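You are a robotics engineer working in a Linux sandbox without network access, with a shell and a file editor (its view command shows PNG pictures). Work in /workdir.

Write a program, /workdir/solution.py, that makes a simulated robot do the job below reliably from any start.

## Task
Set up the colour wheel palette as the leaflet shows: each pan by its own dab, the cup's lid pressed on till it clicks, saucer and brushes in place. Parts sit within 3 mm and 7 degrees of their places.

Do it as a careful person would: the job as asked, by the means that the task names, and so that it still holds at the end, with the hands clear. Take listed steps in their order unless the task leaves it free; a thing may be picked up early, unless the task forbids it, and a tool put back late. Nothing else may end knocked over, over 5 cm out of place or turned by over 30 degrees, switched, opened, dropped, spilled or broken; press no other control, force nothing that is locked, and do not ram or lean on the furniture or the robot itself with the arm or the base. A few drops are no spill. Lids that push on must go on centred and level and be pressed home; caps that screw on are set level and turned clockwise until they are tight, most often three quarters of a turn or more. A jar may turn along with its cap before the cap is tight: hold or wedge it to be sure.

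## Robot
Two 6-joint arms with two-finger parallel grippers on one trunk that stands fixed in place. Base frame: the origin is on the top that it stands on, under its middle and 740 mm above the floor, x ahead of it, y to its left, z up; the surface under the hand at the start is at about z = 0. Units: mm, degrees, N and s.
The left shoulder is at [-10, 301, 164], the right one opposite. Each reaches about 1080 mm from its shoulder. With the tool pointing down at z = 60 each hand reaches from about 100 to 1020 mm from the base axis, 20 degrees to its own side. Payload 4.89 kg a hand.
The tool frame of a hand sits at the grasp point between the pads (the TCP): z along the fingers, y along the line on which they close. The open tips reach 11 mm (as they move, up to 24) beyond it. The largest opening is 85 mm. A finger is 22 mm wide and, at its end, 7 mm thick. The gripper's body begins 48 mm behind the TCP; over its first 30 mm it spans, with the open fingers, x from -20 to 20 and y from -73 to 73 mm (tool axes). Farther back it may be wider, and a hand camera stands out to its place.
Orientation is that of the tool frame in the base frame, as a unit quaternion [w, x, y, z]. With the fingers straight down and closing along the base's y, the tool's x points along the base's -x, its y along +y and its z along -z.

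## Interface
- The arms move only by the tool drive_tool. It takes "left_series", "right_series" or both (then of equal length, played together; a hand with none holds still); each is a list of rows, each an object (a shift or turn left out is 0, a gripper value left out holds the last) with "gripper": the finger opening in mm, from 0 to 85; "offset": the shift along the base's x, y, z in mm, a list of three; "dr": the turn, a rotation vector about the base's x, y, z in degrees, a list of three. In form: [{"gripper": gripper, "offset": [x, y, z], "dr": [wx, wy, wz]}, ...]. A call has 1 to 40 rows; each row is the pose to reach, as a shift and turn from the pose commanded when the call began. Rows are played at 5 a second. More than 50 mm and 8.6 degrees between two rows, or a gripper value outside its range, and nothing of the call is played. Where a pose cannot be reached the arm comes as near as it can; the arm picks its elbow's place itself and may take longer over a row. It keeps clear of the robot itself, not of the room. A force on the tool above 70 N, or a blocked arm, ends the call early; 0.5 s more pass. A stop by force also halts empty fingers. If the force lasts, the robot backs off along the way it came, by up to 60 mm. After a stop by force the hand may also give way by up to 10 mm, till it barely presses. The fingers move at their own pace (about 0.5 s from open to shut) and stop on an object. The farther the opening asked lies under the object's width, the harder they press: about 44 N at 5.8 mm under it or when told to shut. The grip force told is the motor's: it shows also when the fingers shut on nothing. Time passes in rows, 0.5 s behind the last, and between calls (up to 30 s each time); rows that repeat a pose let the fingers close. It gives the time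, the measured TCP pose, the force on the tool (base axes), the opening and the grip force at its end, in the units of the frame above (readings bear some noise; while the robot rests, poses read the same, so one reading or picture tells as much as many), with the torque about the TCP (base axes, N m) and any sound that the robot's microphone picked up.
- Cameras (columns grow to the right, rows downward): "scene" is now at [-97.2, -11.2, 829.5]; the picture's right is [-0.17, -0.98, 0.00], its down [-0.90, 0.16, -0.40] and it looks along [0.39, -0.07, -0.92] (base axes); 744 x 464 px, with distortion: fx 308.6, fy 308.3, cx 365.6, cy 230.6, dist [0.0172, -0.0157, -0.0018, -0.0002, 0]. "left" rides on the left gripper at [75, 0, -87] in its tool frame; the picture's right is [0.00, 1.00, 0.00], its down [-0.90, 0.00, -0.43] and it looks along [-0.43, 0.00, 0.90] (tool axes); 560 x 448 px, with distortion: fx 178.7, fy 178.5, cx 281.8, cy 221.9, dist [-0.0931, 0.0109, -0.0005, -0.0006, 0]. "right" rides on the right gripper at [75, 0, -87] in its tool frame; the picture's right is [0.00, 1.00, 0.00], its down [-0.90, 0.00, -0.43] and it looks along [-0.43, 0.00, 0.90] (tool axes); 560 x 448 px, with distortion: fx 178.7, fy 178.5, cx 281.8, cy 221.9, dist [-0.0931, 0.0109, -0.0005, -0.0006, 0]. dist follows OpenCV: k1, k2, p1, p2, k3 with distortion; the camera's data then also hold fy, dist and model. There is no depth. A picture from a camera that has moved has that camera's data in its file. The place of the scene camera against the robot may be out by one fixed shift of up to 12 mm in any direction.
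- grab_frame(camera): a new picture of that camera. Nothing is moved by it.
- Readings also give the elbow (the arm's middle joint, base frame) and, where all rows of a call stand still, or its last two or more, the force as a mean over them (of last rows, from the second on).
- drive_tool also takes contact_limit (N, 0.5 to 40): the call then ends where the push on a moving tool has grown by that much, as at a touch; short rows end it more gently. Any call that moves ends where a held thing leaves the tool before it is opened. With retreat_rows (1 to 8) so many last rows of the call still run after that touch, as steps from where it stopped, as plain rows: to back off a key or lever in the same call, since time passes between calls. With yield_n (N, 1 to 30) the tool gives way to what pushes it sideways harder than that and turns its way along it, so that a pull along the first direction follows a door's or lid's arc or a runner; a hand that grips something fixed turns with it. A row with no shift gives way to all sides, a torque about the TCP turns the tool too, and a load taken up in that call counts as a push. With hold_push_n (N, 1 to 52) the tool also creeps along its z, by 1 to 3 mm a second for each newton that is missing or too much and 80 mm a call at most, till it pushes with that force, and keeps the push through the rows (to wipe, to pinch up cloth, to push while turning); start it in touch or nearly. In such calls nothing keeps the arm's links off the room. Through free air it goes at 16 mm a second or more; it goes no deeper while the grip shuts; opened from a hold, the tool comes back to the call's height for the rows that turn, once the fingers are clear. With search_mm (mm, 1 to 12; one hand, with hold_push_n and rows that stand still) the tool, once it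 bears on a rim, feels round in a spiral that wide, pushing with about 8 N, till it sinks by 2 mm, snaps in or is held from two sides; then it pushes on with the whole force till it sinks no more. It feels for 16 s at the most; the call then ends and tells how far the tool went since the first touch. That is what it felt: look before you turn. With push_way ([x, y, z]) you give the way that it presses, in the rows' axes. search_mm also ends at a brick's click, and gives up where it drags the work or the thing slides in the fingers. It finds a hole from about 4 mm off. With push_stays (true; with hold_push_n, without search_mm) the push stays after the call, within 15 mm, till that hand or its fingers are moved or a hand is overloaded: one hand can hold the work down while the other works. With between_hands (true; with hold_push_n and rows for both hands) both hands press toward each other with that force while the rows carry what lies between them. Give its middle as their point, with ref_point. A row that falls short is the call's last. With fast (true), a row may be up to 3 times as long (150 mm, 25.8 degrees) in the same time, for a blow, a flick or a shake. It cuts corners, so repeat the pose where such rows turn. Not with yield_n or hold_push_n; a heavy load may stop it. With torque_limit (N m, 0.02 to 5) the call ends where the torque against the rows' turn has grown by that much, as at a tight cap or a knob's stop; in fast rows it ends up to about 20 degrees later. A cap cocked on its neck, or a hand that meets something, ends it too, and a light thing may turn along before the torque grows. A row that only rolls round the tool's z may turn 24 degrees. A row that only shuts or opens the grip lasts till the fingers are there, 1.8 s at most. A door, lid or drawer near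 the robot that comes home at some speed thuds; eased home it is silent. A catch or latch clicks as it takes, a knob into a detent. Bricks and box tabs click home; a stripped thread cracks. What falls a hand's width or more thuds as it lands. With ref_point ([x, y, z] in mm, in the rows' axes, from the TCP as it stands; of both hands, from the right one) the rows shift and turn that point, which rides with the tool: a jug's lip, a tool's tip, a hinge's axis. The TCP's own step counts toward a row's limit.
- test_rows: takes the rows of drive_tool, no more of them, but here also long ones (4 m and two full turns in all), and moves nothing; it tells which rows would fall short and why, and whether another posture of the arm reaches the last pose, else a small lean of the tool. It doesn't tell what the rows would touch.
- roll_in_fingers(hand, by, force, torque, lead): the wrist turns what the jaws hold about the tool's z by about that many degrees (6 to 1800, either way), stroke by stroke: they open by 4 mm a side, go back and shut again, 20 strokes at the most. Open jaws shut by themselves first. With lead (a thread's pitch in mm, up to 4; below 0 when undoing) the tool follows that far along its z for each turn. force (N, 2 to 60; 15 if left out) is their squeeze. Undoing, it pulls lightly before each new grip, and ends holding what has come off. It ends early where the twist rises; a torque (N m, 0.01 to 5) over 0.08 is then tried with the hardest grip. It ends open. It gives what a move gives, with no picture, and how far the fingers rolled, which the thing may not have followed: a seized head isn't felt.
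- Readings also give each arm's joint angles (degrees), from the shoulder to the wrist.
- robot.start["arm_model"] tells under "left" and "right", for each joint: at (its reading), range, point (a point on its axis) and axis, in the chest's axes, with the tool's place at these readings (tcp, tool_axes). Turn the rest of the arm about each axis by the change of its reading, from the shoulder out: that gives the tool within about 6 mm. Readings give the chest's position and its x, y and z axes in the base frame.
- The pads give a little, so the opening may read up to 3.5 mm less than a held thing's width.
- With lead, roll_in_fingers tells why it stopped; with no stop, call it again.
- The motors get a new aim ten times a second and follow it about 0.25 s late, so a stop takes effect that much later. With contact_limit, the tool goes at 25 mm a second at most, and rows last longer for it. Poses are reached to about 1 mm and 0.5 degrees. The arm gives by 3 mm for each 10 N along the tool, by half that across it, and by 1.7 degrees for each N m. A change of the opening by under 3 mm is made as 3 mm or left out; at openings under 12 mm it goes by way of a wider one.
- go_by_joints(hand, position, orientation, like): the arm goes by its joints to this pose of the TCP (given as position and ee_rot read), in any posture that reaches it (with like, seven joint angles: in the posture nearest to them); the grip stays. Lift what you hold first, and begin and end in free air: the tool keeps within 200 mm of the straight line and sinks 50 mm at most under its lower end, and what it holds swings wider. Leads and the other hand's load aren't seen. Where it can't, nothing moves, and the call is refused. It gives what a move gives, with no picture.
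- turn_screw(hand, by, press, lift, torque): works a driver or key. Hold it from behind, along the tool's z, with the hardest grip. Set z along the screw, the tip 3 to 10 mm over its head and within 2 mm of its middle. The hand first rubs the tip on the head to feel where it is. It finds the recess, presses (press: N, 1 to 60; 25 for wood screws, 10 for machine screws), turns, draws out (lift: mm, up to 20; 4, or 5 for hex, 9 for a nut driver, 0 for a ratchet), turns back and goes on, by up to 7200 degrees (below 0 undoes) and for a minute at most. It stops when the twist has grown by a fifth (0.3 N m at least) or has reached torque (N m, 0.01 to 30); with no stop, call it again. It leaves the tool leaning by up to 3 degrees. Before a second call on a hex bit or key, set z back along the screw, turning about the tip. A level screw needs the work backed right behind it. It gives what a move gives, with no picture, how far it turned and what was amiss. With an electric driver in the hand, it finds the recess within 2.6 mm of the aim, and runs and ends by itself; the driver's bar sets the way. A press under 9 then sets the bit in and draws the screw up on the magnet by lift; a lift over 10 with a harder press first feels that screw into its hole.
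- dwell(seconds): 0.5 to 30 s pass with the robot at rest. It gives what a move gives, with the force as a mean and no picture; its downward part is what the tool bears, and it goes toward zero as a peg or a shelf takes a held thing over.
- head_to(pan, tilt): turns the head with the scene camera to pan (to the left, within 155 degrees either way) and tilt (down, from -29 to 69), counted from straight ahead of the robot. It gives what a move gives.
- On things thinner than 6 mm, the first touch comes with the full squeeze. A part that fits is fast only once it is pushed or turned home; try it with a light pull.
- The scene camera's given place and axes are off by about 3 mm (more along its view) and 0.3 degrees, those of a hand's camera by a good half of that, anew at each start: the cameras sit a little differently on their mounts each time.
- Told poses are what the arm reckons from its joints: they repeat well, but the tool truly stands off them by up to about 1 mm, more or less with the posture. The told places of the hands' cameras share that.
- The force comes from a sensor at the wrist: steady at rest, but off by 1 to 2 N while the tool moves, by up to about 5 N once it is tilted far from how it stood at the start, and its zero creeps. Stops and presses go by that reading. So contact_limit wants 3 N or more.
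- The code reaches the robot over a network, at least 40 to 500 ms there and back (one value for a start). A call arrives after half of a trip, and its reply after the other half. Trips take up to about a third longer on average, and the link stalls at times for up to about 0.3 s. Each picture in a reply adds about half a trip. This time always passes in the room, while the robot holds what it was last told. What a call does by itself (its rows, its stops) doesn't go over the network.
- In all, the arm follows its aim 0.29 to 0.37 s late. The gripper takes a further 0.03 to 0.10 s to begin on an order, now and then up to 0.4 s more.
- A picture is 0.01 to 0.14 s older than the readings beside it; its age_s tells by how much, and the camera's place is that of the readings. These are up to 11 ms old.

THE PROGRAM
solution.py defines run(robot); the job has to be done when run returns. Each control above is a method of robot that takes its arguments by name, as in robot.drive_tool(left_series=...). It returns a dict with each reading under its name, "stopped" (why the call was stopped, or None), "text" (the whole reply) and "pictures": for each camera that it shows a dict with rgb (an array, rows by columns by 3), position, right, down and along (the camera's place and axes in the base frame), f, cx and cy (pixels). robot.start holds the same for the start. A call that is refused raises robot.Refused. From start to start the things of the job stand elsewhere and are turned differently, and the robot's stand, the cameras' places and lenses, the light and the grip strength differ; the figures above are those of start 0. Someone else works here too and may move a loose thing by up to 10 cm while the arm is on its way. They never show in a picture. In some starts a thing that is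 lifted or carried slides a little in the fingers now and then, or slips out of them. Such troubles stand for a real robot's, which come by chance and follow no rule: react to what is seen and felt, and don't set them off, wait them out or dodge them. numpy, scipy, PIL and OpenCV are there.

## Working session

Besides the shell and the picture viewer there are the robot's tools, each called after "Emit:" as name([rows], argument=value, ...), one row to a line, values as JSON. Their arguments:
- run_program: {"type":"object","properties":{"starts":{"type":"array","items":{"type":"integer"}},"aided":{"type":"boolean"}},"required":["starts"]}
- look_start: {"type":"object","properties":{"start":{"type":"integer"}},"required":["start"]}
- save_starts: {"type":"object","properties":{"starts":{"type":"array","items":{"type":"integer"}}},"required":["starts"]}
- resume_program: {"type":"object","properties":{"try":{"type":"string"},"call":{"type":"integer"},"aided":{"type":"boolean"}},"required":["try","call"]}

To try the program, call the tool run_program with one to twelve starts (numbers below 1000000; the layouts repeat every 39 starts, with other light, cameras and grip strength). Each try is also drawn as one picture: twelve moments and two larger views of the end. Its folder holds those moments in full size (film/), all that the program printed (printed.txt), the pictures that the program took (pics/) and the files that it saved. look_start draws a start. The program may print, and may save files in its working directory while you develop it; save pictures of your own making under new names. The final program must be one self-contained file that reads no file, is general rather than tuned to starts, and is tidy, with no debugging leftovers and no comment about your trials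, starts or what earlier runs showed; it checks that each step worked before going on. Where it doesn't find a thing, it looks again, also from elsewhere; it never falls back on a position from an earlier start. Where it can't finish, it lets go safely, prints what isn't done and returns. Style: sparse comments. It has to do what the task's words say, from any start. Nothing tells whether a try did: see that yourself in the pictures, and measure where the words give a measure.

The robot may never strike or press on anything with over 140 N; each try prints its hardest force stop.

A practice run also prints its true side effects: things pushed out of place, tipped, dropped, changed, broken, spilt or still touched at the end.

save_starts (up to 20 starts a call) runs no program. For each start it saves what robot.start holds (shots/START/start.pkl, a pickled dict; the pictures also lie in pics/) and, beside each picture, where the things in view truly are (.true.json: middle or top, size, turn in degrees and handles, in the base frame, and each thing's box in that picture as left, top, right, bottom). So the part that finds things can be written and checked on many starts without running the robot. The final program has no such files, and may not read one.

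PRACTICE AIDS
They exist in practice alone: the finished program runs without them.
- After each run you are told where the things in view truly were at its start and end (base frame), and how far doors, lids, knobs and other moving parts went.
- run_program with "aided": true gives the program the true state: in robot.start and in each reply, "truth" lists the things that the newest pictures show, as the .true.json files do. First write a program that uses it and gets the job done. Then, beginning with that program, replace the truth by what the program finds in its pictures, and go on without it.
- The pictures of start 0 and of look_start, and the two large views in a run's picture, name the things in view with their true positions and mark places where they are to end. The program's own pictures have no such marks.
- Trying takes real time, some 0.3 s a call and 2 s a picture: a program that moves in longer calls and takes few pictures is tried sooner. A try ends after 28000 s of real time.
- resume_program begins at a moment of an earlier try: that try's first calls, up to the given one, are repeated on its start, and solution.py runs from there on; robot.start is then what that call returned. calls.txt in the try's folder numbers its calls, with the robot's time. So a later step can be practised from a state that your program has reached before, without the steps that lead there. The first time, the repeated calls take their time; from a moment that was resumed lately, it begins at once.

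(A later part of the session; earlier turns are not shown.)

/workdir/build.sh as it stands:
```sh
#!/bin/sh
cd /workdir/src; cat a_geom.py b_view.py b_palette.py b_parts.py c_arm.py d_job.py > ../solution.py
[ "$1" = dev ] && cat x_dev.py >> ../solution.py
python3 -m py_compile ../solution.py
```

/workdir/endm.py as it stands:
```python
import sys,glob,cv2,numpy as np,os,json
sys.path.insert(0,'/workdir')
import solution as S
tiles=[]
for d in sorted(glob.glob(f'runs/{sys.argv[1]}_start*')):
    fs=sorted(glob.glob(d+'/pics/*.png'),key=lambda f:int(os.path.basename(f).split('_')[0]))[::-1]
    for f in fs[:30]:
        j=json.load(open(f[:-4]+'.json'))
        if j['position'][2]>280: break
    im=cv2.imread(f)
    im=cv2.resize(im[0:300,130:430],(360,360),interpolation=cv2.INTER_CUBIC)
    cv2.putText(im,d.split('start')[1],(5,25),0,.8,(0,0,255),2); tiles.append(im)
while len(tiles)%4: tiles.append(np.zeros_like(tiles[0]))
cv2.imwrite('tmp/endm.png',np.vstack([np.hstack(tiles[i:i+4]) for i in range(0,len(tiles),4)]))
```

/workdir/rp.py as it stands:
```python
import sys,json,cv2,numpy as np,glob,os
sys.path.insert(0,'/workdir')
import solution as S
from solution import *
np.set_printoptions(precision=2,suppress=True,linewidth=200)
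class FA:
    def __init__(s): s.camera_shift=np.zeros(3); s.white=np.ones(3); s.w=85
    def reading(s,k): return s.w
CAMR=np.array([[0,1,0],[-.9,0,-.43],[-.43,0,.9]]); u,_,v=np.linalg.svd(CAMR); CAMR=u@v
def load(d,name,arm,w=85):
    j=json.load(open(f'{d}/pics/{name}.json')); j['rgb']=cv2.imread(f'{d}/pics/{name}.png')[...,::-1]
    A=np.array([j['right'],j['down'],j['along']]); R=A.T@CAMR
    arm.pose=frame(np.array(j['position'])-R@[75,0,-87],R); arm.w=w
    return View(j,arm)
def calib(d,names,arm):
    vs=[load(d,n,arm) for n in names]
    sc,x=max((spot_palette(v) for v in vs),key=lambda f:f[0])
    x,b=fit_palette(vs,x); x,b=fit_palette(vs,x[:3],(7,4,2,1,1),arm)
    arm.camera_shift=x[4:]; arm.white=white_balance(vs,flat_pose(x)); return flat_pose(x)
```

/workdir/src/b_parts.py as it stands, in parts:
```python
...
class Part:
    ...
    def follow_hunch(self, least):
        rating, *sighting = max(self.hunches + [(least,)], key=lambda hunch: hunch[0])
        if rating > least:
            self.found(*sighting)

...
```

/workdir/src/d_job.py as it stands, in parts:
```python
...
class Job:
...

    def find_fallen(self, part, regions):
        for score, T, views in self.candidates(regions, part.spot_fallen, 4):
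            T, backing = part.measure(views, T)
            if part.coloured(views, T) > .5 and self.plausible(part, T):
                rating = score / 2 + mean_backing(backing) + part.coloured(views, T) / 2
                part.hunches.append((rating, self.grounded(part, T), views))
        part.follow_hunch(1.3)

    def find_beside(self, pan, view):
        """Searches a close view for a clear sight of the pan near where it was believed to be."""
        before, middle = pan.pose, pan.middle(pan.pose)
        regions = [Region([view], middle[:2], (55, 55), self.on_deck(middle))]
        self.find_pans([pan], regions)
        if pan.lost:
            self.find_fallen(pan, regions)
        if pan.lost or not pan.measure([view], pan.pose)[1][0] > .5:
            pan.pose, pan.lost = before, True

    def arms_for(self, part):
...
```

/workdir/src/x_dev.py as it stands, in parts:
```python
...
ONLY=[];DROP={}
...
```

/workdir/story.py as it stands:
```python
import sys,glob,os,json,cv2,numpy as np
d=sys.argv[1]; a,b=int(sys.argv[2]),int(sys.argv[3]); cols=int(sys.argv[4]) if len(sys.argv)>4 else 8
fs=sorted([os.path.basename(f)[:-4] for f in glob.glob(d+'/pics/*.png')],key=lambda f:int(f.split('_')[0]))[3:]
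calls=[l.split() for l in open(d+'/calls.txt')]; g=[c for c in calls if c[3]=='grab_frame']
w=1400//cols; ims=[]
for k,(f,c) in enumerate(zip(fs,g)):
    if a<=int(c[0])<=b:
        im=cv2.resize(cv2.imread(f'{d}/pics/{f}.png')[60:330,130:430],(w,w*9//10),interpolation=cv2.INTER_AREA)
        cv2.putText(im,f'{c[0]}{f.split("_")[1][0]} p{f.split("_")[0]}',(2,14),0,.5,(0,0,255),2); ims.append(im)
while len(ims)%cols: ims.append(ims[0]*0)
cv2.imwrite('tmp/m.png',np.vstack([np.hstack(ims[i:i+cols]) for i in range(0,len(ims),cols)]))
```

```bash
cd /workdir && python3 - <<'EOF'
p='src/d_job.py'; s=open(p).read()
s=s.replace("def find_fallen(self, part, regions):","def find_fallen(self, part, regions, least=1.3):")
s=s.replace("        part.follow_hunch(1.3)\n","        part.follow_hunch(least)\n")
s=s.replace("            self.find_fallen(pan, regions)\n","            self.find_fallen(pan, regions, 1.5)\n")
s=s.replace("            pan.pose, pan.lost = before, True\n","            pan.pose, pan.lost, pan.hunches = before, True, []\n")
open(p,'w').write(s)
EOF
./build.sh; python3 t_222.py | grep BESIDE; time python3 t_beside.py; diff -ru tmp/src_v5 src -x 'x_*' -x __pycache__
```

```text
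BESIDE 92 False [ 135.35 -149.66   21.14] [-0.98  0.06 -0.16]
BESIDE 134 False [ 134.64 -149.23   21.05] [ 0.98 -0.11 -0.18]
BESIDE 177 True [325.77  78.52  12.52] [ 0.  0. -1.]
BESIDE 220 True [321.12  76.81  12.14] [-0.02 -0.44 -0.9 ]
BESIDE 285 False [ 131.83 -150.06   21.12] [1. 0. 0.]
BESIDE 327 False [ 135.18 -149.66   21.15] [-0.98  0.06 -0.16]
Counter({('neg', 'none'): 159, ('pos', 'ok'): 107, ('pos', 'lost'): 9, ('pos', 'WRONG'): 4, ('neg', 'FALSE'): 1})
Counter({('pos', 'green pan', 'WRONG'): 1, ('neg', 'brown pan', 'FALSE'): 1, ('pos', 'red pan', 'lost'): 1, ('pos', 'orange pan', 'lost'): 1, ('pos', 'yellow pan', 'lost'): 1, ('pos', 'blue pan', 'lost'): 1, ('pos', 'purple pan', 'lost'): 1, ('pos', 'pink pan', 'WRONG'): 1, ('pos', 'green pan', 'lost'): 1, ('pos', 'teal pan', 'lost'): 1, ('pos', 'grey pan', 'WRONG'): 1, ('pos', 'brown pan', 'lost'): 1, ('pos', 'black pan', 'lost'): 1, ('pos', 'beige pan', 'WRONG'): 1})
diff -ru -x 'x_*' -x __pycache__ tmp/src_v5/b_parts.py src/b_parts.py
--- tmp/src_v5/b_parts.py	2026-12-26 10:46:23.914443043 +0000
+++ src/b_parts.py	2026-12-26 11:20:43.875605950 +0000
@@ -110,10 +110,15 @@
     def __init__(self, name, seat):
         self.name, self.seat, self.size = name, seat, np.array(self.size, float)
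         self.pose, self.views, self.lost, self.done = None, [], True, False
-        self.misses, self.tried_grips = [], []
+        self.misses, self.hunches, self.tried_grips = [], [], []
 
     def found(self, T, views):
-        self.pose, self.views, self.lost = T, list(views), False
+        self.pose, self.views, self.lost, self.hunches = T, list(views), False, []
+
+    def follow_hunch(self, least):
+        rating, *sighting = max(self.hunches + [(least,)], key=lambda hunch: hunch[0])
+        if rating > least:
+            self.found(*sighting)
 
     def missed(self):
         self.lost = True
@@ -187,13 +192,15 @@
         tip = np.c_[shift * (0 if self.round_now() else np.minimum(.29 * length, 16)) - 11 * sin, 0 * sin,
                     low - 2 * abs(lean) / 65 + 11 * abs(sin) - 10]
         wrist = frame(10 * UP, yawed(turn + 16 * skew) @ rotation(np.outer(roll, [12, 0, 0])))
-        tools = rest @ wrist @ frame(tip - fingertip(np.minimum(width, 85) - 2)[:, None] * R[:, :, 2], R)
+        reach = fingertip(np.minimum(width, 85) - 2)
+        tools = rest @ wrist @ frame(tip - reach[:, None] * R[:, :, 2], R)
+        over_rim = tools[:, 2, 3] + reach * tools[:, 2, 2] - 11 * abs(tools[:, 2, 0]) - min(self.depth, self.lows[0])
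         slant = angle_between(tools[:, :3, 2], -UP)
         righted = (tools[:, 2, :3] @ (rotation(np.outer(range(-35, 66, 5), [0, 1, 0])) @ DOWN)[:, 2].T).max(1)
         askew = (1 - abs(tools[:, self.roll_axis, 1])) * (not self.upright(self.pose))
         cost = (5 * askew + slant / (3 if self.round_now() else 8) + 12 * (1 - righted) + (low - low.min()) / 2
                 + 2.5 * abs(shift) + 2 * abs(skew) + 3 * abs(roll))
-        exact = (skew == 0) & (roll == 0) & (slant < 47)
+        exact = (skew == 0) & (roll == 0) & (slant < 47) & (over_rim > -2)
         sound = (width < 60) & (low + uneven < size[2] - 4.6)
         return [a[sound] for a in (cost, tools, width, width + 12 + 8 * abs(skew), exact)]
 
@@ -242,12 +249,18 @@
     body = cuboid((-17, 17), (-11, 11), (0, 12))
     balls = np.c_[cuboid((-14, 0, 14), (-8, 8), (3, 13)), np.full(12, 3.5)]
     seat_turns, lows = (0, 180), (6, 8, 9.5)
+    attitudes = [rotation([roll, 0, 0]) @ yawed(yaw)
+                 for roll, yaw in ((0, 0), (90, 0), (-90, 0), (180, 0), (90, 90), (-90, 90))]
 
     def __init__(self, colour, on_deck):
         angle, *self.paint = PAINTS[colour]
         self.on_deck = on_deck
         super().__init__(colour + ' pan', frame(R=yawed(angle)) @ frame([72, 0, WELL_FLOOR]))
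 
+    @property
+    def roll_axis(self):
+        return int(abs(self.pose[2, 0]) > .65)
+
     def top_face(self, T):
         return self.body[np.argsort(apply(T, self.body)[:, 2])[4:]]
 
@@ -281,8 +294,10 @@
         return 1.1 - mismatch(looks, BARE_WHITE, .3) / 6 + (self.paint_edge(views, T) - .3) / 2 * (T[2, 2] > -.7)
 
     def paint_edge(self, views, T):
-        """0 to 1: how well the strip of paint shows beside the wall of a pan that lies on its side."""
-        rgb = seen_colours(views, apply(T, cuboid(np.linspace(-12, 12, 9), [9.7 * np.sign(T[2, 1])], (13.5, 14.5))))
+        """0 to 1: how well the strip of paint shows beside the upper wall of a pan that has fallen over."""
+        long_side, _, up = self.rest(T)[0][:3, :3].T
+        edge = (np.outer(np.linspace(-.75, .75, 9), long_side) + up) * [15.7, 9.7, 0]
+        rgb = seen_colours(views, apply(T, np.vstack([edge + z * UP for z in (13.5, 14.5)])))
         hue, saturation, lightness = self.paint
         expected = np.r_[2.5 * saturation * yawed(hue)[:2, 0], (lightness - BARE_WHITE[2]) / 3]
         step = (shades(rgb) - shades(self.colour(views, T))) * [1, 1, 1 / 3] / dot(expected, expected)
@@ -290,24 +305,23 @@
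         across = norm(step * norm(expected) - np.outer(along, unit(expected)))
         return np.clip(along - across, 0, 1).sum() / max(len(rgb), 1)
 
-    def rolled(self, T, roll):
-        """The pose in which the pan lies where it is at T, rolled by that much from upright."""
-        other = frame(R=yawed(heading(T[:3, 0])) @ rotation([roll, 0, 0]))
+    def laid(self, T, attitude):
+        """The pose in which the pan lies where it is at T, but in another attitude."""
+        other = frame(R=yawed(heading((T @ self.rest(T)[0])[:3, 0])) @ attitude)
         aside = (self.middle(T) - self.middle(other)) * [1, 1, 0]
         return shifted(other, aside + (self.lowest(T) - self.lowest(other)) * UP)
 
     def measure(self, views, start, reaches=WIDE):
         if self.upright(start):
             return Part.measure(self, views, start, reaches)
-        starts = [start] + [self.rolled(start, roll) for roll in (0, 90, -90, 180)]
-        starts = [T for T in starts if T is start or T[:3, 2] @ start[:3, 2] < .7]
+        starts = [start] + [self.laid(start, attitude) for attitude in self.attitudes]
         return max((Part.measure(self, views, T, reaches) for T in starts),
                    key=lambda found: 2 * mean_backing(found[1]) + min(self.coloured(views, found[0]), 1.1))
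 
     def spot_fallen(self, views, area, ground):
         found = []
-        for roll, half, height in ((90, (17, 6.3), 22), (180, (17, 11), 16)):
-            turn = frame(R=rotation([roll, 0, 0]))
+        for k, half, height in ((1, (17, 6.3), 22), (3, (17, 11), 16), (4, (11, 6.3), 34)):
+            turn = frame(R=self.attitudes[k])
             for score, face in spot_rectangles(views, *area(1.25), ground + height, half):
                 T = face @ turn @ frame(-self.top_face(turn).mean(0))
                 found.append((score - mismatch(self.looks(views, T), BARE_WHITE, .3) / 12, T))
diff -ru -x 'x_*' -x __pycache__ tmp/src_v5/c_arm.py src/c_arm.py
--- tmp/src_v5/c_arm.py	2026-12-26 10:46:23.914301483 +0000
+++ src/c_arm.py	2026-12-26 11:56:52.007335433 +0000
@@ -94,7 +94,8 @@
         path = []
         for a, b in zip(corners, corners[1:]):
             d = b - a
-            count = max(norm(d[:3]) / step, np.hypot(d[3], norm(d[4:])) / turn)
+            lean = max(norm(a[4:]), norm(b[4:]))
+            count = max(norm(d[:3]) / step, np.hypot(d[3], norm(d[4:])) * (1 + lean / 300) / turn)
             if count > .02:
                 path.append(np.linspace(a, b, int(count) + 2)[1:])
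         return [tool_pose(leg) for leg in path or [corners[-1][None]]]
diff -ru -x 'x_*' -x __pycache__ tmp/src_v5/d_job.py src/d_job.py
--- tmp/src_v5/d_job.py	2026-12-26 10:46:23.914465103 +0000
+++ src/d_job.py	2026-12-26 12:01:42.879375386 +0000
@@ -174,8 +174,6 @@
         for part in wanted:
             if part.lost:
                 self.find_fallen(part, regions)
-            if not part.lost:
-                part.pose = self.grounded(part, part.pose)
 
     def candidates(self, regions, spot, count):
         """The best places from spot in each region at which a lost part could be, as (score, pose, views)."""
@@ -186,7 +184,7 @@
                 p = apply(T, 8 * UP) * [1, 1, 0]
                 inside = block_distance(p, self.deck())
                 if (block_distance(p, known) > 4 and self.furniture_distance(p + 10 * UP - [25, 0, 0]) > 5
-                        and (inside < 12 if region.deck else inside > -6)):
+                        and (inside < 12 if region.deck else inside > 4)):
                     found.append((score, T, region.views))
             yield from found[:count]
 
@@ -195,7 +193,7 @@
             if score > .55:
                 T, backing = part.measure(views, T)
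                 if np.nanmax(np.r_[backing, 0]) > .35 and part.coloured(views, T) > .45 and self.plausible(part, T):
-                    return part.found(T, views)
+                    return part.found(self.grounded(part, T), views)
 
     def find_pans(self, pans, regions):
         def spot(views, area, ground):
@@ -212,21 +210,30 @@
                      + max(abs(middle[2] - start[2, 3] - 8) - 6, 0) / 2)
             new = all(norm(middle - pans[0].middle(other)) > 14 for other, _ in found)
             if new and pans[0].upright(T):
-                found.append((T, views))
+                found.append((self.grounded(pans[0], T), views))
                 costs.append([pan.unlike(looks, T) + doubt if self.plausible(pan, T) else 9 for pan in pans])
         costs = np.vstack(costs + [np.full((len(pans), len(pans)), 4.)])
         for k, n in zip(*linear_sum_assignment(costs)):
             if k < len(found):
                 pans[n].found(*found[k])
 
-    def find_fallen(self, part, regions):
-        best = 1.3
+    def find_fallen(self, part, regions, least=1.3):
         for score, T, views in self.candidates(regions, part.spot_fallen, 4):
             T, backing = part.measure(views, T)
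-            rating = score / 2 + mean_backing(backing) + part.coloured(views, T) / 2
-            if rating > best and part.coloured(views, T) > .5 and self.plausible(part, T):
-                best = rating
-                part.found(T, views)
+            if part.coloured(views, T) > .5 and self.plausible(part, T):
+                rating = score / 2 + mean_backing(backing) + part.coloured(views, T) / 2
+                part.hunches.append((rating, self.grounded(part, T), views))
+        part.follow_hunch(least)
+
+    def find_beside(self, pan, view):
+        """Searches a close view for a clear sight of the pan near where it was believed to be."""
+        before, middle = pan.pose, pan.middle(pan.pose)
+        regions = [Region([view], middle[:2], (55, 55), self.on_deck(middle))]
+        self.find_pans([pan], regions)
+        if pan.lost:
+            self.find_fallen(pan, regions, 1.5)
+        if pan.lost or not pan.measure([view], pan.pose)[1][0] > .5:
+            pan.pose, pan.lost, pan.hunches = before, True, []
 
     def arms_for(self, part):
         """Both arms, the one on the part's side first."""
@@ -243,7 +250,9 @@
             if not part.lost:
                 return
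             part.misses = part.misses[:len(part.misses) * (variant == 0)]
-        raise NoWay('not found')
+        part.follow_hunch(1.15)
+        if part.lost:
+            raise NoWay('not found')
 
     def look_across(self, arm, part, *tools):
         """A view of the part from another side than those from which the camera sees it at these tool poses."""
@@ -273,6 +282,8 @@
         colour = max(part.coloured(views[-1:], T), part.coloured(part.views + views, T) * (backing[-1] > .42))
         if not (backing[-1] > .33 and colour > .5 and self.sunk(part, T) < 6):
             part.missed()
+            if isinstance(part, Pan):
+                self.find_beside(part, views[-1])
             raise Trouble('it is not where it was')
         part.pose = self.grounded(part, T)
 
@@ -448,9 +459,12 @@
         return is_in(.55)
 
     def withdraw(self, arm, part):
-        """Opens the fingers and backs away from the part."""
-        arm.let_go(arm.width + 7)
-        arm.line(back(arm.pose, part.above + 4), 12, contact_limit=15)
+        """Opens the fingers and backs away from the part; less widely and more slowly beside a neighbour."""
+        tight = arm.clearance(arm.pose, self.blocks(part, deck=False), arm.width + 7, np.zeros((0, 4)))[0] < 3
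+        arm.let_go(arm.width + (4.5 if tight else 7))
+        goal = back(arm.pose, part.above + 4)
+        if tight or arm.line(goal, 12, contact_limit=15):
+            arm.line(goal, 2.5, contact_limit=15)
 
     def press_lid(self, arm):
         """Presses on the lid with both fingertips, unless they feel it sitting cocked on the rim."""
real	3m39.252s
user	6m53.084s
sys	0m1.072s
```

```bash
cd /workdir && ./build.sh && md5sum solution.py && cp solution.py tmp/solution_v6.py && awk 'length>120' solution.py | wc -l && grep -c "ONLY\|pickle" solution.py
```

```text
12af4272b03e81260ecfd1eb5075ce29  solution.py
0
0
```

Emit:
run_program(starts=[11700,11701,11703,11705,11706,11707,11711,11714,11717,11722,11727,11735])

```text
start 11700: the program ran to its end; ended at 1039 s after 752 calls; force stops 0; side effects: none; picture: runs/054_start11700/film.png
truly, at the start (base frame, mm): colour wheel palette middle [226.0, -9.0, 18.0], turned -1.0 degrees; blue paint pan middle [203.0, 404.0, 12.0], turned 172.0 degrees; orange paint pan middle [178.0, 287.0, 12.0], turned -69.0 degrees; black paint pan middle [188.0, 211.0, 14.0], turned -74.0 degrees; green paint pan middle [260.0, 332.0, 14.0], turned -49.0 degrees; pink paint pan middle [314.0, 292.0, 14.0], turned -154.0 degrees; grey paint pan middle [307.0, 163.0, 8.0], turned -5.0 degrees; red paint pan middle [215.0, -206.0, 11.0], turned 0.0 degrees; teal paint pan middle [171.0, -291.0, 11.0], turned -107.0 degrees; brown paint pan middle [187.0, -422.0, 14.0], turned -23.0 degrees; yellow paint pan middle [301.0, -208.0, 12.0], turned 101.0 degrees; purple paint pan middle [246.0, -331.0, 14.0], turned -68.0 degrees; beige paint pan middle [293.0, -437.0, 11.0], turned 168.0 degrees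; wash brush middle [362.0, -332.0, 76.0], turned -90.0 degrees; quill brush middle [362.0, -394.0, 76.0], turned -90.0 degrees; water cup middle [412.0, 261.0, 27.0], turned -38.0 degrees
truly, at the end (base frame, mm): colour wheel palette middle [227.0, -7.0, 18.0], turned -1.0 degrees; blue paint pan middle [273.0, -71.0, 17.0], turned 119.0 degrees; orange paint pan middle [276.0, 55.0, 17.0], turned -122.0 degrees; black paint pan middle [177.0, 30.0, 17.0], turned -31.0 degrees; green paint pan middle [201.0, -68.0, 17.0], turned 58.0 degrees; pink paint pan middle [311.0, -9.0, 17.0], turned 178.0 degrees; grey paint pan middle [205.0, 56.0, 17.0], turned -61.0 degrees; red paint pan middle [302.0, 27.0, 17.0], turned 29.0 degrees; teal paint pan middle [237.0, -79.0, 17.0], turned -91.0 degrees; brown paint pan middle [166.0, -5.0, 17.0], turned -2.0 degrees; yellow paint pan middle [240.0, 65.0, 17.0], turned 88.0 degrees; purple paint pan middle [300.0, -45.0, 17.0], turned -31.0 degrees; beige paint pan middle [176.0, -41.0, 17.0], turned -152.0 degrees; wash brush middle [363.0, 23.0, 79.0], turned -92.0 degrees; quill brush middle [361.0, -43.0, 79.0], turned -91.0 degrees; water cup middle [238.0, -6.0, 31.0], turned -39.0 degrees
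blue pan: stopped on the way: stopped in row 18 (left hand): the held thing left the tool; the commanded pose is now the measured one
purple pan: the fingers met something
beige pan: the looks at it do not agree
beige pan: it slipped out of the fingers
lid: it is not where it was
Everything is in its place.

start 11701: the program ran to its end; ended at 781 s after 628 calls; force stops 0; side effects: none; picture: runs/054_start11701/film.png
truly, at the start (base frame, mm): colour wheel palette middle [302.0, -20.0, 18.0], turned -90.0 degrees; blue paint pan middle [207.0, 335.0, 14.0], turned 179.0 degrees; orange paint pan middle [188.0, 265.0, 14.0], turned 178.0 degrees; black paint pan middle [184.0, 213.0, 14.0], turned -28.0 degrees; green paint pan middle [257.0, 345.0, 14.0], turned 170.0 degrees; pink paint pan middle [300.0, 277.0, 14.0], turned 126.0 degrees; grey paint pan middle [248.0, 164.0, 11.0], turned -6.0 degrees; red paint pan middle [181.0, -208.0, 12.0], turned -81.0 degrees; teal paint pan middle [175.0, -315.0, 12.0], turned -138.0 degrees; brown paint pan middle [184.0, -418.0, 14.0], turned -80.0 degrees; yellow paint pan middle [324.0, -236.0, 14.0], turned 44.0 degrees; purple paint pan middle [287.0, -320.0, 14.0], turned -9.0 degrees; beige paint pan middle [307.0, -439.0, 11.0], turned -24.0 degrees; wash brush middle [362.0, -332.0, 76.0], turned -90.0 degrees; quill brush middle [362.0, -394.0, 76.0], turned -90.0 degrees; water cup middle [411.0, 231.0, 27.0], turned -64.0 degrees
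truly, at the end (base frame, mm): colour wheel palette middle [302.0, -22.0, 18.0], turned -90.0 degrees; blue paint pan middle [239.0, -70.0, 17.0], turned 29.0 degrees; orange paint pan middle [364.0, -69.0, 17.0], turned 150.0 degrees; black paint pan middle [338.0, 29.0, 17.0], turned -119.0 degrees; green paint pan middle [239.0, 2.0, 17.0], turned 149.0 degrees; pink paint pan middle [301.0, -105.0, 17.0], turned 90.0 degrees; grey paint pan middle [364.0, 3.0, 17.0], turned 30.0 degrees; red paint pan middle [337.0, -96.0, 17.0], turned -60.0 degrees; teal paint pan middle [230.0, -34.0, 17.0], turned -180.0 degrees; brown paint pan middle [302.0, 38.0, 17.0], turned -90.0 degrees; yellow paint pan middle [373.0, -33.0, 17.0], turned 0.0 degrees; purple paint pan middle [266.0, -96.0, 17.0], turned 60.0 degrees; beige paint pan middle [266.0, 29.0, 17.0], turned 120.0 degrees; wash brush middle [335.0, -157.0, 79.0], turned -78.0 degrees; quill brush middle [269.0, -158.0, 79.0], turned -81.0 degrees; water cup middle [301.0, -33.0, 31.0], turned -52.0 degrees
Everything is in its place.

start 11703: the program ran to its end; ended at 847 s after 618 calls; force stops 0; side effects: none; picture: runs/054_start11703/film.png
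truly, at the start (base frame, mm): colour wheel palette middle [328.0, -28.0, 18.0], turned -91.0 degrees; blue paint pan middle [180.0, 338.0, 14.0], turned -143.0 degrees; orange paint pan middle [192.0, 254.0, 14.0], turned -139.0 degrees; black paint pan middle [236.0, 182.0, 14.0], turned 126.0 degrees; green paint pan middle [276.0, 374.0, 14.0], turned -56.0 degrees; pink paint pan middle [282.0, 282.0, 14.0], turned 4.0 degrees; grey paint pan middle [289.0, 214.0, 14.0], turned 9.0 degrees; red paint pan middle [185.0, -229.0, 14.0], turned -121.0 degrees; teal paint pan middle [214.0, -324.0, 14.0], turned -8.0 degrees; brown paint pan middle [219.0, -392.0, 14.0], turned 6.0 degrees; yellow paint pan middle [243.0, -277.0, 14.0], turned -10.0 degrees; purple paint pan middle [299.0, -329.0, 14.0], turned 76.0 degrees; beige paint pan middle [278.0, -430.0, 13.0], turned 100.0 degrees; wash brush middle [360.0, -327.0, 76.0], turned -86.0 degrees; quill brush middle [364.0, -389.0, 76.0], turned -86.0 degrees; water cup middle [365.0, 255.0, 28.0], turned -105.0 degrees
truly, at the end (base frame, mm): colour wheel palette middle [328.0, -30.0, 18.0], turned -91.0 degrees; blue paint pan middle [265.0, -77.0, 17.0], turned 29.0 degrees; orange paint pan middle [390.0, -79.0, 17.0], turned 149.0 degrees; black paint pan middle [365.0, 20.0, 17.0], turned 59.0 degrees; green paint pan middle [266.0, -5.0, 17.0], turned -31.0 degrees; pink paint pan middle [327.0, -114.0, 17.0], turned -91.0 degrees; grey paint pan middle [390.0, -7.0, 17.0], turned 29.0 degrees; red paint pan middle [363.0, -105.0, 17.0], turned -61.0 degrees; teal paint pan middle [256.0, -41.0, 17.0], turned -1.0 degrees; brown paint pan middle [329.0, 30.0, 17.0], turned -91.0 degrees; yellow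 paint pan middle [399.0, -43.0, 17.0], turned -1.0 degrees; purple paint pan middle [291.0, -104.0, 17.0], turned 60.0 degrees; beige paint pan middle [292.0, 21.0, 17.0], turned 119.0 degrees; wash brush middle [359.0, -166.0, 79.0], turned -80.0 degrees; quill brush middle [293.0, -165.0, 79.0], turned -78.0 degrees; water cup middle [327.0, -42.0, 31.0], turned -98.0 degrees
grey pan: it does not go in
Everything is in its place.

start 11705: the program ran to its end; ended at 766 s after 568 calls; force stops 0; side effects: none; picture: runs/054_start11705/film.png
truly, at the start (base frame, mm): colour wheel palette middle [316.0, -18.0, 18.0], turned -91.0 degrees; blue paint pan middle [212.0, 390.0, 13.0], turned -41.0 degrees; orange paint pan middle [178.0, 252.0, 13.0], turned -25.0 degrees; black paint pan middle [237.0, 224.0, 14.0], turned 158.0 degrees; green paint pan middle [259.0, 330.0, 14.0], turned -54.0 degrees; pink paint pan middle [287.0, 280.0, 14.0], turned -1.0 degrees; grey paint pan middle [287.0, 212.0, 14.0], turned 4.0 degrees; red paint pan middle [197.0, -213.0, 8.0], turned -142.0 degrees; teal paint pan middle [214.0, -342.0, 14.0], turned -16.0 degrees; brown paint pan middle [233.0, -414.0, 14.0], turned 89.0 degrees; yellow paint pan middle [272.0, -295.0, 14.0], turned 79.0 degrees; purple paint pan middle [316.0, -343.0, 14.0], turned -36.0 degrees; beige paint pan middle [280.0, -415.0, 14.0], turned 7.0 degrees; wash brush middle [358.0, -364.0, 76.0], turned -94.0 degrees; quill brush middle [354.0, -426.0, 76.0], turned -94.0 degrees; water cup middle [379.0, 196.0, 28.0], turned 5.0 degrees
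truly, at the end (base frame, mm): colour wheel palette middle [315.0, -20.0, 18.0], turned -92.0 degrees; blue paint pan middle [252.0, -65.0, 17.0], turned 28.0 degrees; orange paint pan middle [376.0, -69.0, 17.0], turned 148.0 degrees; black paint pan middle [353.0, 30.0, 17.0], turned -122.0 degrees; green paint pan middle [254.0, 7.0, 17.0], turned -31.0 degrees; pink paint pan middle [312.0, -103.0, 17.0], turned -92.0 degrees; grey paint pan middle [378.0, 3.0, 17.0], turned 28.0 degrees; red paint pan middle [349.0, -95.0, 17.0], turned -62.0 degrees; teal paint pan middle [243.0, -29.0, 17.0], turned -2.0 degrees; brown paint pan middle [317.0, 41.0, 17.0], turned 88.0 degrees; yellow paint pan middle [387.0, -33.0, 17.0], turned -1.0 degrees; purple paint pan middle [277.0, -92.0, 17.0], turned 58.0 degrees; beige paint pan middle [281.0, 32.0, 17.0], turned 118.0 degrees; wash brush middle [344.0, -156.0, 79.0], turned -87.0 degrees; quill brush middle [278.0, -154.0, 79.0], turned -86.0 degrees; water cup middle [315.0, -32.0, 31.0], turned -27.0 degrees
grey pan: it is not where it was
Everything is in its place.

start 11706: the program ran to its end; ended at 2036 s after 1251 calls; force stops 0; side effects: none; picture: runs/054_start11706/film.png
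truly, at the start (base frame, mm): colour wheel palette middle [300.0, -10.0, 18.0], turned 98.0 degrees; blue paint pan middle [236.0, 339.0, 14.0], turned -71.0 degrees; orange paint pan middle [217.0, 280.0, 14.0], turned 2.0 degrees; black paint pan middle [243.0, 231.0, 14.0], turned -94.0 degrees; green paint pan middle [287.0, 348.0, 14.0], turned -13.0 degrees; pink paint pan middle [287.0, 280.0, 14.0], turned -1.0 degrees; grey paint pan middle [287.0, 212.0, 14.0], turned 4.0 degrees; red paint pan middle [190.0, -253.0, 14.0], turned 26.0 degrees; teal paint pan middle [236.0, -324.0, 14.0], turned -118.0 degrees; brown paint pan middle [243.0, -380.0, 14.0], turned -67.0 degrees; yellow paint pan middle [270.0, -247.0, 14.0], turned 127.0 degrees; purple paint pan middle [308.0, -324.0, 14.0], turned -54.0 degrees; beige paint pan middle [284.0, -438.0, 11.0], turned -38.0 degrees; wash brush middle [362.0, -332.0, 76.0], turned -90.0 degrees; quill brush middle [362.0, -394.0, 76.0], turned -90.0 degrees; water cup middle [372.0, 202.0, 28.0], turned -72.0 degrees
truly, at the end (base frame, mm): colour wheel palette middle [299.0, -13.0, 18.0], turned 97.0 degrees; blue paint pan middle [355.0, 43.0, 17.0], turned -143.0 degrees; orange paint pan middle [231.0, 27.0, 17.0], turned -22.0 degrees; black paint pan middle [269.0, -67.0, 17.0], turned -113.0 degrees; green paint pan middle [363.0, -29.0, 17.0], turned -23.0 degrees; pink paint pan middle [288.0, 71.0, 17.0], turned -82.0 degrees; grey paint pan middle [240.0, -44.0, 17.0], turned 37.0 degrees; red paint pan middle [254.0, 57.0, 17.0], turned 127.0 degrees; teal paint pan middle [368.0, 8.0, 17.0], turned -173.0 degrees; brown paint pan middle [306.0, -72.0, 17.0], turned -83.0 degrees; yellow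 paint pan middle [225.0, -10.0, 17.0], turned 7.0 degrees; purple paint pan middle [325.0, 66.0, 17.0], turned 67.0 degrees; beige paint pan middle [341.0, -58.0, 17.0], turned -53.0 degrees; wash brush middle [250.0, 118.0, 79.0], turned -92.0 degrees; quill brush middle [315.0, 125.0, 79.0], turned -92.0 degrees; water cup middle [298.0, -1.0, 31.0], turned -75.0 degrees
blue pan: the fingers met something
beige pan: the looks at it do not agree
orange pan: it is not where it was
orange pan: no grip can be reached
orange pan: it is not where it was
yellow pan: the grip missed (27.7 mm)
Not done: orange pan, yellow pan, lid

start 11707: the program ran to its end; ended at 1071 s after 648 calls; force stops 0; side effects: none; picture: runs/054_start11707/film.png
truly, at the start (base frame, mm): colour wheel palette middle [302.0, -20.0, 18.0], turned -90.0 degrees; blue paint pan middle [207.0, 335.0, 14.0], turned 178.0 degrees; orange paint pan middle [247.0, 283.0, 14.0], turned 2.0 degrees; black paint pan middle [214.0, 223.0, 14.0], turned 9.0 degrees; green paint pan middle [292.0, 401.0, 12.0], turned -124.0 degrees; pink paint pan middle [332.0, 275.0, 14.0], turned 74.0 degrees; grey paint pan middle [284.0, 219.0, 14.0], turned 0.0 degrees; red paint pan middle [217.0, -252.0, 14.0], turned 1.0 degrees; yellow paint pan middle [308.0, -246.0, 14.0], turned 67.0 degrees; purple paint pan middle [240.0, -316.0, 14.0], turned 25.0 degrees; beige paint pan middle [287.0, -388.0, 14.0], turned 11.0 degrees; wash brush middle [362.0, -332.0, 76.0], turned -90.0 degrees; quill brush middle [362.0, -394.0, 76.0], turned -90.0 degrees; water cup middle [369.0, 184.0, 28.0], turned -57.0 degrees; glazed saucer middle [392.0, -220.0, 15.0], turned -66.0 degrees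; splash lid middle [357.0, 400.0, 10.0], turned 168.0 degrees
truly, at the end (base frame, mm): colour wheel palette middle [301.0, -19.0, 18.0], turned -91.0 degrees; blue paint pan middle [238.0, -66.0, 17.0], turned 29.0 degrees; orange paint pan middle [363.0, -68.0, 17.0], turned -30.0 degrees; black paint pan middle [338.0, 30.0, 17.0], turned -120.0 degrees; green paint pan middle [239.0, 6.0, 17.0], turned 150.0 degrees; pink paint pan middle [300.0, -103.0, 17.0], turned 90.0 degrees; grey paint pan middle [364.0, 4.0, 17.0], turned 29.0 degrees; red paint pan middle [337.0, -94.0, 17.0], turned 120.0 degrees; teal paint pan middle [230.0, -31.0, 17.0], turned 0.0 degrees; brown paint pan middle [302.0, 41.0, 17.0], turned -91.0 degrees; yellow paint pan middle [373.0, -32.0, 17.0], turned 0.0 degrees; purple paint pan middle [265.0, -93.0, 17.0], turned 60.0 degrees; beige paint pan middle [266.0, 31.0, 17.0], turned 119.0 degrees; wash brush middle [334.0, -155.0, 79.0], turned -80.0 degrees; quill brush middle [266.0, -154.0, 79.0], turned -41.0 degrees; water cup middle [301.0, -31.0, 31.0], turned -49.0 degrees
blue pan: the fingers met something
lid: no grip can be reached
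Everything is in its place.

start 11711: the program ran to its end; ended at 740 s after 575 calls; force stops 0; side effects: none; picture: runs/054_start11711/film.png
truly, at the start (base frame, mm): colour wheel palette middle [318.0, -109.0, 18.0], turned -89.0 degrees; blue paint pan middle [207.0, 282.0, 14.0], turned 152.0 degrees; orange paint pan middle [215.0, 186.0, 14.0], turned 2.0 degrees; black paint pan middle [229.0, 102.0, 14.0], turned -67.0 degrees; green paint pan middle [266.0, 231.0, 14.0], turned 162.0 degrees; pink paint pan middle [285.0, 186.0, 14.0], turned -1.0 degrees; grey paint pan middle [285.0, 118.0, 14.0], turned 4.0 degrees; red paint pan middle [246.0, -305.0, 11.0], turned 170.0 degrees; teal paint pan middle [211.0, -449.0, 14.0], turned 112.0 degrees; brown paint pan middle [173.0, -509.0, 12.0], turned -14.0 degrees; yellow paint pan middle [287.0, -352.0, 14.0], turned -8.0 degrees; purple paint pan middle [301.0, -405.0, 14.0], turned -144.0 degrees; beige paint pan middle [326.0, -510.0, 14.0], turned -113.0 degrees; wash brush middle [362.0, -432.0, 76.0], turned -90.0 degrees; quill brush middle [362.0, -494.0, 76.0], turned -90.0 degrees; water cup middle [395.0, 170.0, 28.0], turned 46.0 degrees
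truly, at the end (base frame, mm): colour wheel palette middle [320.0, -110.0, 18.0], turned -89.0 degrees; blue paint pan middle [258.0, -159.0, 17.0], turned -149.0 degrees; orange paint pan middle [382.0, -156.0, 17.0], turned -29.0 degrees; black paint pan middle [354.0, -58.0, 17.0], turned -119.0 degrees; green paint pan middle [257.0, -87.0, 17.0], turned 151.0 degrees; pink paint pan middle [321.0, -194.0, 17.0], turned -89.0 degrees; grey paint pan middle [381.0, -84.0, 17.0], turned 31.0 degrees; red paint pan middle [357.0, -183.0, 17.0], turned 121.0 degrees; teal paint pan middle [248.0, -123.0, 17.0], turned -178.0 degrees; brown paint pan middle [318.0, -49.0, 17.0], turned 91.0 degrees; yellow paint pan middle [391.0, -120.0, 17.0], turned 1.0 degrees; purple paint pan middle [285.0, -184.0, 17.0], turned -119.0 degrees; beige paint pan middle [282.0, -60.0, 17.0], turned -59.0 degrees; wash brush middle [355.0, -245.0, 79.0], turned -80.0 degrees; quill brush middle [290.0, -246.0, 79.0], turned -107.0 degrees; water cup middle [319.0, -121.0, 31.0], turned 42.0 degrees
purple pan: it is not where it was
Everything is in its place.

start 11714: the program ran to its end; ended at 793 s after 538 calls; force stops 0; side effects: none; picture: runs/054_start11714/film.png
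truly, at the start (base frame, mm): colour wheel palette middle [316.0, -13.0, 18.0], turned -86.0 degrees; blue paint pan middle [206.0, 312.0, 14.0], turned 16.0 degrees; orange paint pan middle [209.0, 273.0, 14.0], turned 5.0 degrees; black paint pan middle [200.0, 209.0, 14.0], turned 51.0 degrees; green paint pan middle [297.0, 396.0, 11.0], turned 93.0 degrees; pink paint pan middle [262.0, 289.0, 14.0], turned 91.0 degrees; grey paint pan middle [254.0, 182.0, 14.0], turned -168.0 degrees; red paint pan middle [173.0, -264.0, 12.0], turned 48.0 degrees; teal paint pan middle [186.0, -322.0, 14.0], turned 1.0 degrees; brown paint pan middle [228.0, -414.0, 14.0], turned -156.0 degrees; yellow paint pan middle [257.0, -287.0, 14.0], turned -127.0 degrees; purple paint pan middle [248.0, -362.0, 14.0], turned 32.0 degrees; beige paint pan middle [340.0, -438.0, 11.0], turned -38.0 degrees; wash brush middle [362.0, -332.0, 76.0], turned -90.0 degrees; quill brush middle [362.0, -394.0, 76.0], turned -90.0 degrees; water cup middle [350.0, 235.0, 28.0], turned -138.0 degrees
truly, at the end (base frame, mm): colour wheel palette middle [316.0, -14.0, 18.0], turned -86.0 degrees; blue paint pan middle [258.0, -65.0, 17.0], turned -146.0 degrees; orange paint pan middle [382.0, -57.0, 17.0], turned -25.0 degrees; black paint pan middle [349.0, 40.0, 17.0], turned -116.0 degrees; green paint pan middle [253.0, 6.0, 17.0], turned 154.0 degrees; pink paint pan middle [322.0, -97.0, 17.0], turned 95.0 degrees; grey paint pan middle [377.0, 15.0, 17.0], turned -146.0 degrees; red paint pan middle [358.0, -84.0, 17.0], turned 124.0 degrees; teal paint pan middle [245.0, -30.0, 17.0], turned -176.0 degrees; brown paint pan middle [312.0, 47.0, 17.0], turned 94.0 degrees;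 yellow paint pan middle [389.0, -20.0, 17.0], turned -175.0 degrees; purple paint pan middle [286.0, -90.0, 17.0], turned 64.0 degrees; beige paint pan middle [277.0, 34.0, 17.0], turned -56.0 degrees; wash brush middle [360.0, -146.0, 79.0], turned -96.0 degrees; quill brush middle [293.0, -151.0, 79.0], turned -96.0 degrees; water cup middle [317.0, -25.0, 31.0], turned -165.0 degrees
Everything is in its place.

start 11717: the program ran to its end; ended at 868 s after 578 calls; force stops 0; side effects: none; picture: runs/054_start11717/film.png
truly, at the start (base frame, mm): colour wheel palette middle [299.0, -15.0, 18.0], turned -87.0 degrees; blue paint pan middle [188.0, 329.0, 14.0], turned -21.0 degrees; orange paint pan middle [237.0, 295.0, 14.0], turned -110.0 degrees; black paint pan middle [213.0, 229.0, 14.0], turned 11.0 degrees; green paint pan middle [273.0, 367.0, 14.0], turned -130.0 degrees; pink paint pan middle [299.0, 280.0, 14.0], turned -23.0 degrees; grey paint pan middle [283.0, 228.0, 14.0], turned 3.0 degrees; red paint pan middle [189.0, -224.0, 14.0], turned 29.0 degrees; teal paint pan middle [247.0, -297.0, 14.0], turned -55.0 degrees; brown paint pan middle [212.0, -381.0, 14.0], turned 53.0 degrees; yellow paint pan middle [289.0, -222.0, 14.0], turned 97.0 degrees; purple paint pan middle [327.0, -289.0, 14.0], turned -18.0 degrees; beige paint pan middle [362.0, -418.0, 12.0], turned 137.0 degrees; wash brush middle [372.0, -312.0, 76.0], turned -86.0 degrees; quill brush middle [377.0, -373.0, 76.0], turned -86.0 degrees; water cup middle [346.0, 211.0, 28.0], turned 148.0 degrees
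truly, at the end (base frame, mm): colour wheel palette middle [297.0, -16.0, 18.0], turned -87.0 degrees; blue paint pan middle [237.0, -66.0, 17.0], turned -147.0 degrees; orange paint pan middle [362.0, -61.0, 17.0], turned -28.0 degrees; black paint pan middle [331.0, 36.0, 17.0], turned 62.0 degrees; green paint pan middle [234.0, 5.0, 17.0], turned 153.0 degrees; pink paint pan middle [301.0, -99.0, 17.0], turned -87.0 degrees; grey paint pan middle [359.0, 11.0, 17.0], turned 33.0 degrees; red paint pan middle [337.0, -88.0, 17.0], turned 123.0 degrees; teal paint pan middle [226.0, -31.0, 17.0], turned 2.0 degrees; brown paint pan middle [295.0, 44.0, 17.0], turned -87.0 degrees; yellow paint pan middle [370.0, -25.0, 17.0], turned -177.0 degrees; purple paint pan middle [265.0, -91.0, 17.0], turned 62.0 degrees; beige paint pan middle [260.0, 33.0, 17.0], turned -57.0 degrees; wash brush middle [336.0, -150.0, 79.0], turned -95.0 degrees; quill brush middle [270.0, -153.0, 79.0], turned -73.0 degrees; water cup middle [297.0, -27.0, 31.0], turned 120.0 degrees
lid: it is not where it was
Everything is in its place.

start 11722: the program ran to its end; ended at 737 s after 518 calls; force stops 0; side effects: none; picture: runs/054_start11722/film.png
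truly, at the start (base frame, mm): colour wheel palette middle [314.0, -77.0, 18.0], turned -88.0 degrees; blue paint pan middle [217.0, 298.0, 14.0], turned 2.0 degrees; orange paint pan middle [235.0, 226.0, 14.0], turned -122.0 degrees; black paint pan middle [217.0, 162.0, 14.0], turned 12.0 degrees; green paint pan middle [268.0, 315.0, 14.0], turned 123.0 degrees; pink paint pan middle [332.0, 207.0, 14.0], turned -123.0 degrees; grey paint pan middle [304.0, 154.0, 14.0], turned -72.0 degrees; red paint pan middle [183.0, -285.0, 14.0], turned -63.0 degrees; teal paint pan middle [206.0, -351.0, 14.0], turned -103.0 degrees; brown paint pan middle [196.0, -425.0, 14.0], turned -114.0 degrees; yellow paint pan middle [300.0, -279.0, 14.0], turned 22.0 degrees; purple paint pan middle [266.0, -381.0, 14.0], turned -87.0 degrees; beige paint pan middle [285.0, -485.0, 11.0], turned 175.0 degrees; wash brush middle [362.0, -382.0, 76.0], turned -90.0 degrees; quill brush middle [362.0, -444.0, 76.0], turned -90.0 degrees; water cup middle [374.0, 137.0, 28.0], turned -121.0 degrees
truly, at the end (base frame, mm): colour wheel palette middle [314.0, -78.0, 18.0], turned -87.0 degrees; blue paint pan middle [254.0, -128.0, 17.0], turned -147.0 degrees; orange paint pan middle [378.0, -123.0, 17.0], turned 153.0 degrees; black paint pan middle [348.0, -25.0, 17.0], turned 62.0 degrees; green paint pan middle [250.0, -57.0, 17.0], turned 153.0 degrees; pink paint pan middle [318.0, -161.0, 17.0], turned 93.0 degrees; grey paint pan middle [375.0, -52.0, 17.0], turned -147.0 degrees; red paint pan middle [353.0, -150.0, 17.0], turned 123.0 degrees; teal paint pan middle [243.0, -93.0, 17.0], turned 3.0 degrees; brown paint pan middle [312.0, -17.0, 17.0], turned 93.0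 degrees; yellow paint pan middle [387.0, -87.0, 17.0], turned 3.0 degrees; purple paint pan middle [282.0, -153.0, 17.0], turned -118.0 degrees; beige paint pan middle [276.0, -29.0, 17.0], turned -58.0 degrees; wash brush middle [354.0, -211.0, 79.0], turned -98.0 degrees; quill brush middle [288.0, -215.0, 79.0], turned -114.0 degrees; water cup middle [315.0, -90.0, 31.0], turned -128.0 degrees
Everything is in its place.

start 11727: the program ran to its end; ended at 802 s after 594 calls; force stops 0; side effects: none; picture: runs/054_start11727/film.png
truly, at the start (base frame, mm): colour wheel palette middle [302.0, -20.0, 18.0], turned -90.0 degrees; blue paint pan middle [212.0, 394.0, 14.0], turned 140.0 degrees; orange paint pan middle [212.0, 294.0, 14.0], turned -5.0 degrees; black paint pan middle [181.0, 205.0, 14.0], turned -53.0 degrees; green paint pan middle [330.0, 319.0, 14.0], turned 88.0 degrees; pink paint pan middle [282.0, 285.0, 14.0], turned -8.0 degrees; grey paint pan middle [251.0, 211.0, 14.0], turned 69.0 degrees; red paint pan middle [184.0, -244.0, 14.0], turned 19.0 degrees; teal paint pan middle [189.0, -298.0, 14.0], turned 178.0 degrees; brown paint pan middle [179.0, -421.0, 14.0], turned -150.0 degrees; yellow paint pan middle [244.0, -211.0, 13.0], turned -160.0 degrees; purple paint pan middle [287.0, -320.0, 14.0], turned -9.0 degrees; beige paint pan middle [326.0, -438.0, 11.0], turned 171.0 degrees; wash brush middle [362.0, -332.0, 76.0], turned -90.0 degrees; quill brush middle [362.0, -394.0, 76.0], turned -90.0 degrees; water cup middle [367.0, 186.0, 28.0], turned -99.0 degrees
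truly, at the end (base frame, mm): colour wheel palette middle [301.0, -24.0, 18.0], turned -89.0 degrees; blue paint pan middle [239.0, -73.0, 17.0], turned -149.0 degrees; orange paint pan middle [364.0, -70.0, 17.0], turned -29.0 degrees; black paint pan middle [335.0, 27.0, 17.0], turned -118.0 degrees; green paint pan middle [238.0, -1.0, 17.0], turned -29.0 degrees; pink paint pan middle [302.0, -108.0, 17.0], turned -89.0 degrees; grey paint pan middle [362.0, 1.0, 17.0], turned 32.0 degrees; red paint pan middle [338.0, -97.0, 17.0], turned 121.0 degrees; teal paint pan middle [229.0, -37.0, 17.0], turned -179.0 degrees; brown paint pan middle [300.0, 36.0, 17.0], turned 91.0 degrees; yellow paint pan middle [373.0, -35.0, 17.0], turned -179.0 degrees; purple paint pan middle [266.0, -99.0, 17.0], turned 61.0 degrees; beige paint pan middle [264.0, 25.0, 17.0], turned -59.0 degrees; wash brush middle [337.0, -159.0, 79.0], turned -98.0 degrees; quill brush middle [271.0, -160.0, 79.0], turned -99.0 degrees; water cup middle [301.0, -37.0, 31.0], turned -108.0 degrees
Everything is in its place.

start 11735: the program ran to its end; ended at 841 s after 623 calls; force stops 0; side effects: none; picture: runs/054_start11735/film.png
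truly, at the start (base frame, mm): colour wheel palette middle [302.0, -20.0, 18.0], turned -90.0 degrees; blue paint pan middle [214.0, 371.0, 14.0], turned 2.0 degrees; orange paint pan middle [240.0, 293.0, 14.0], turned 11.0 degrees; black paint pan middle [174.0, 208.0, 12.0], turned -141.0 degrees; green paint pan middle [316.0, 388.0, 13.0], turned 41.0 degrees; pink paint pan middle [321.0, 281.0, 14.0], turned 84.0 degrees; grey paint pan middle [264.0, 177.0, 14.0], turned 44.0 degrees; red paint pan middle [212.0, -208.0, 12.0], turned 118.0 degrees; teal paint pan middle [178.0, -340.0, 13.0], turned -54.0 degrees; brown paint pan middle [179.0, -437.0, 12.0], turned -139.0 degrees; yellow paint pan middle [287.0, -252.0, 14.0], turned -8.0 degrees; purple paint pan middle [237.0, -360.0, 14.0], turned -19.0 degrees; beige paint pan middle [287.0, -438.0, 12.0], turned -57.0 degrees; wash brush middle [362.0, -332.0, 76.0], turned -90.0 degrees; quill brush middle [362.0, -394.0, 76.0], turned -90.0 degrees; water cup middle [412.0, 217.0, 26.0], turned -81.0 degrees
truly, at the end (base frame, mm): colour wheel palette middle [301.0, -20.0, 18.0], turned -90.0 degrees; blue paint pan middle [239.0, -67.0, 17.0], turned -150.0 degrees; orange paint pan middle [363.0, -68.0, 17.0], turned -30.0 degrees; black paint pan middle [337.0, 30.0, 17.0], turned -121.0 degrees; green paint pan middle [239.0, 4.0, 17.0], turned -30.0 degrees; pink paint pan middle [301.0, -104.0, 17.0], turned 90.0 degrees; grey paint pan middle [364.0, 4.0, 17.0], turned 30.0 degrees; red paint pan middle [337.0, -94.0, 17.0], turned 120.0 degrees; teal paint pan middle [230.0, -32.0, 17.0], turned -1.0 degrees; brown paint pan middle [302.0, 40.0, 17.0], turned -90.0 degrees; yellow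 paint pan middle [374.0, -32.0, 17.0], turned 0.0 degrees; purple paint pan middle [266.0, -94.0, 17.0], turned 60.0 degrees; beige paint pan middle [266.0, 30.0, 17.0], turned -60.0 degrees; wash brush middle [334.0, -156.0, 79.0], turned -61.0 degrees; quill brush middle [268.0, -156.0, 79.0], turned -80.0 degrees; water cup middle [301.0, -31.0, 31.0], turned -70.0 degrees
beige pan: it is not where it was
saucer: stopped while lifting
Everything is in its place.
```

```bash
cd /workdir && python3 endm.py 054; python3 story.py runs/054_start11706 430 800 8
```

```text
(no output)
```

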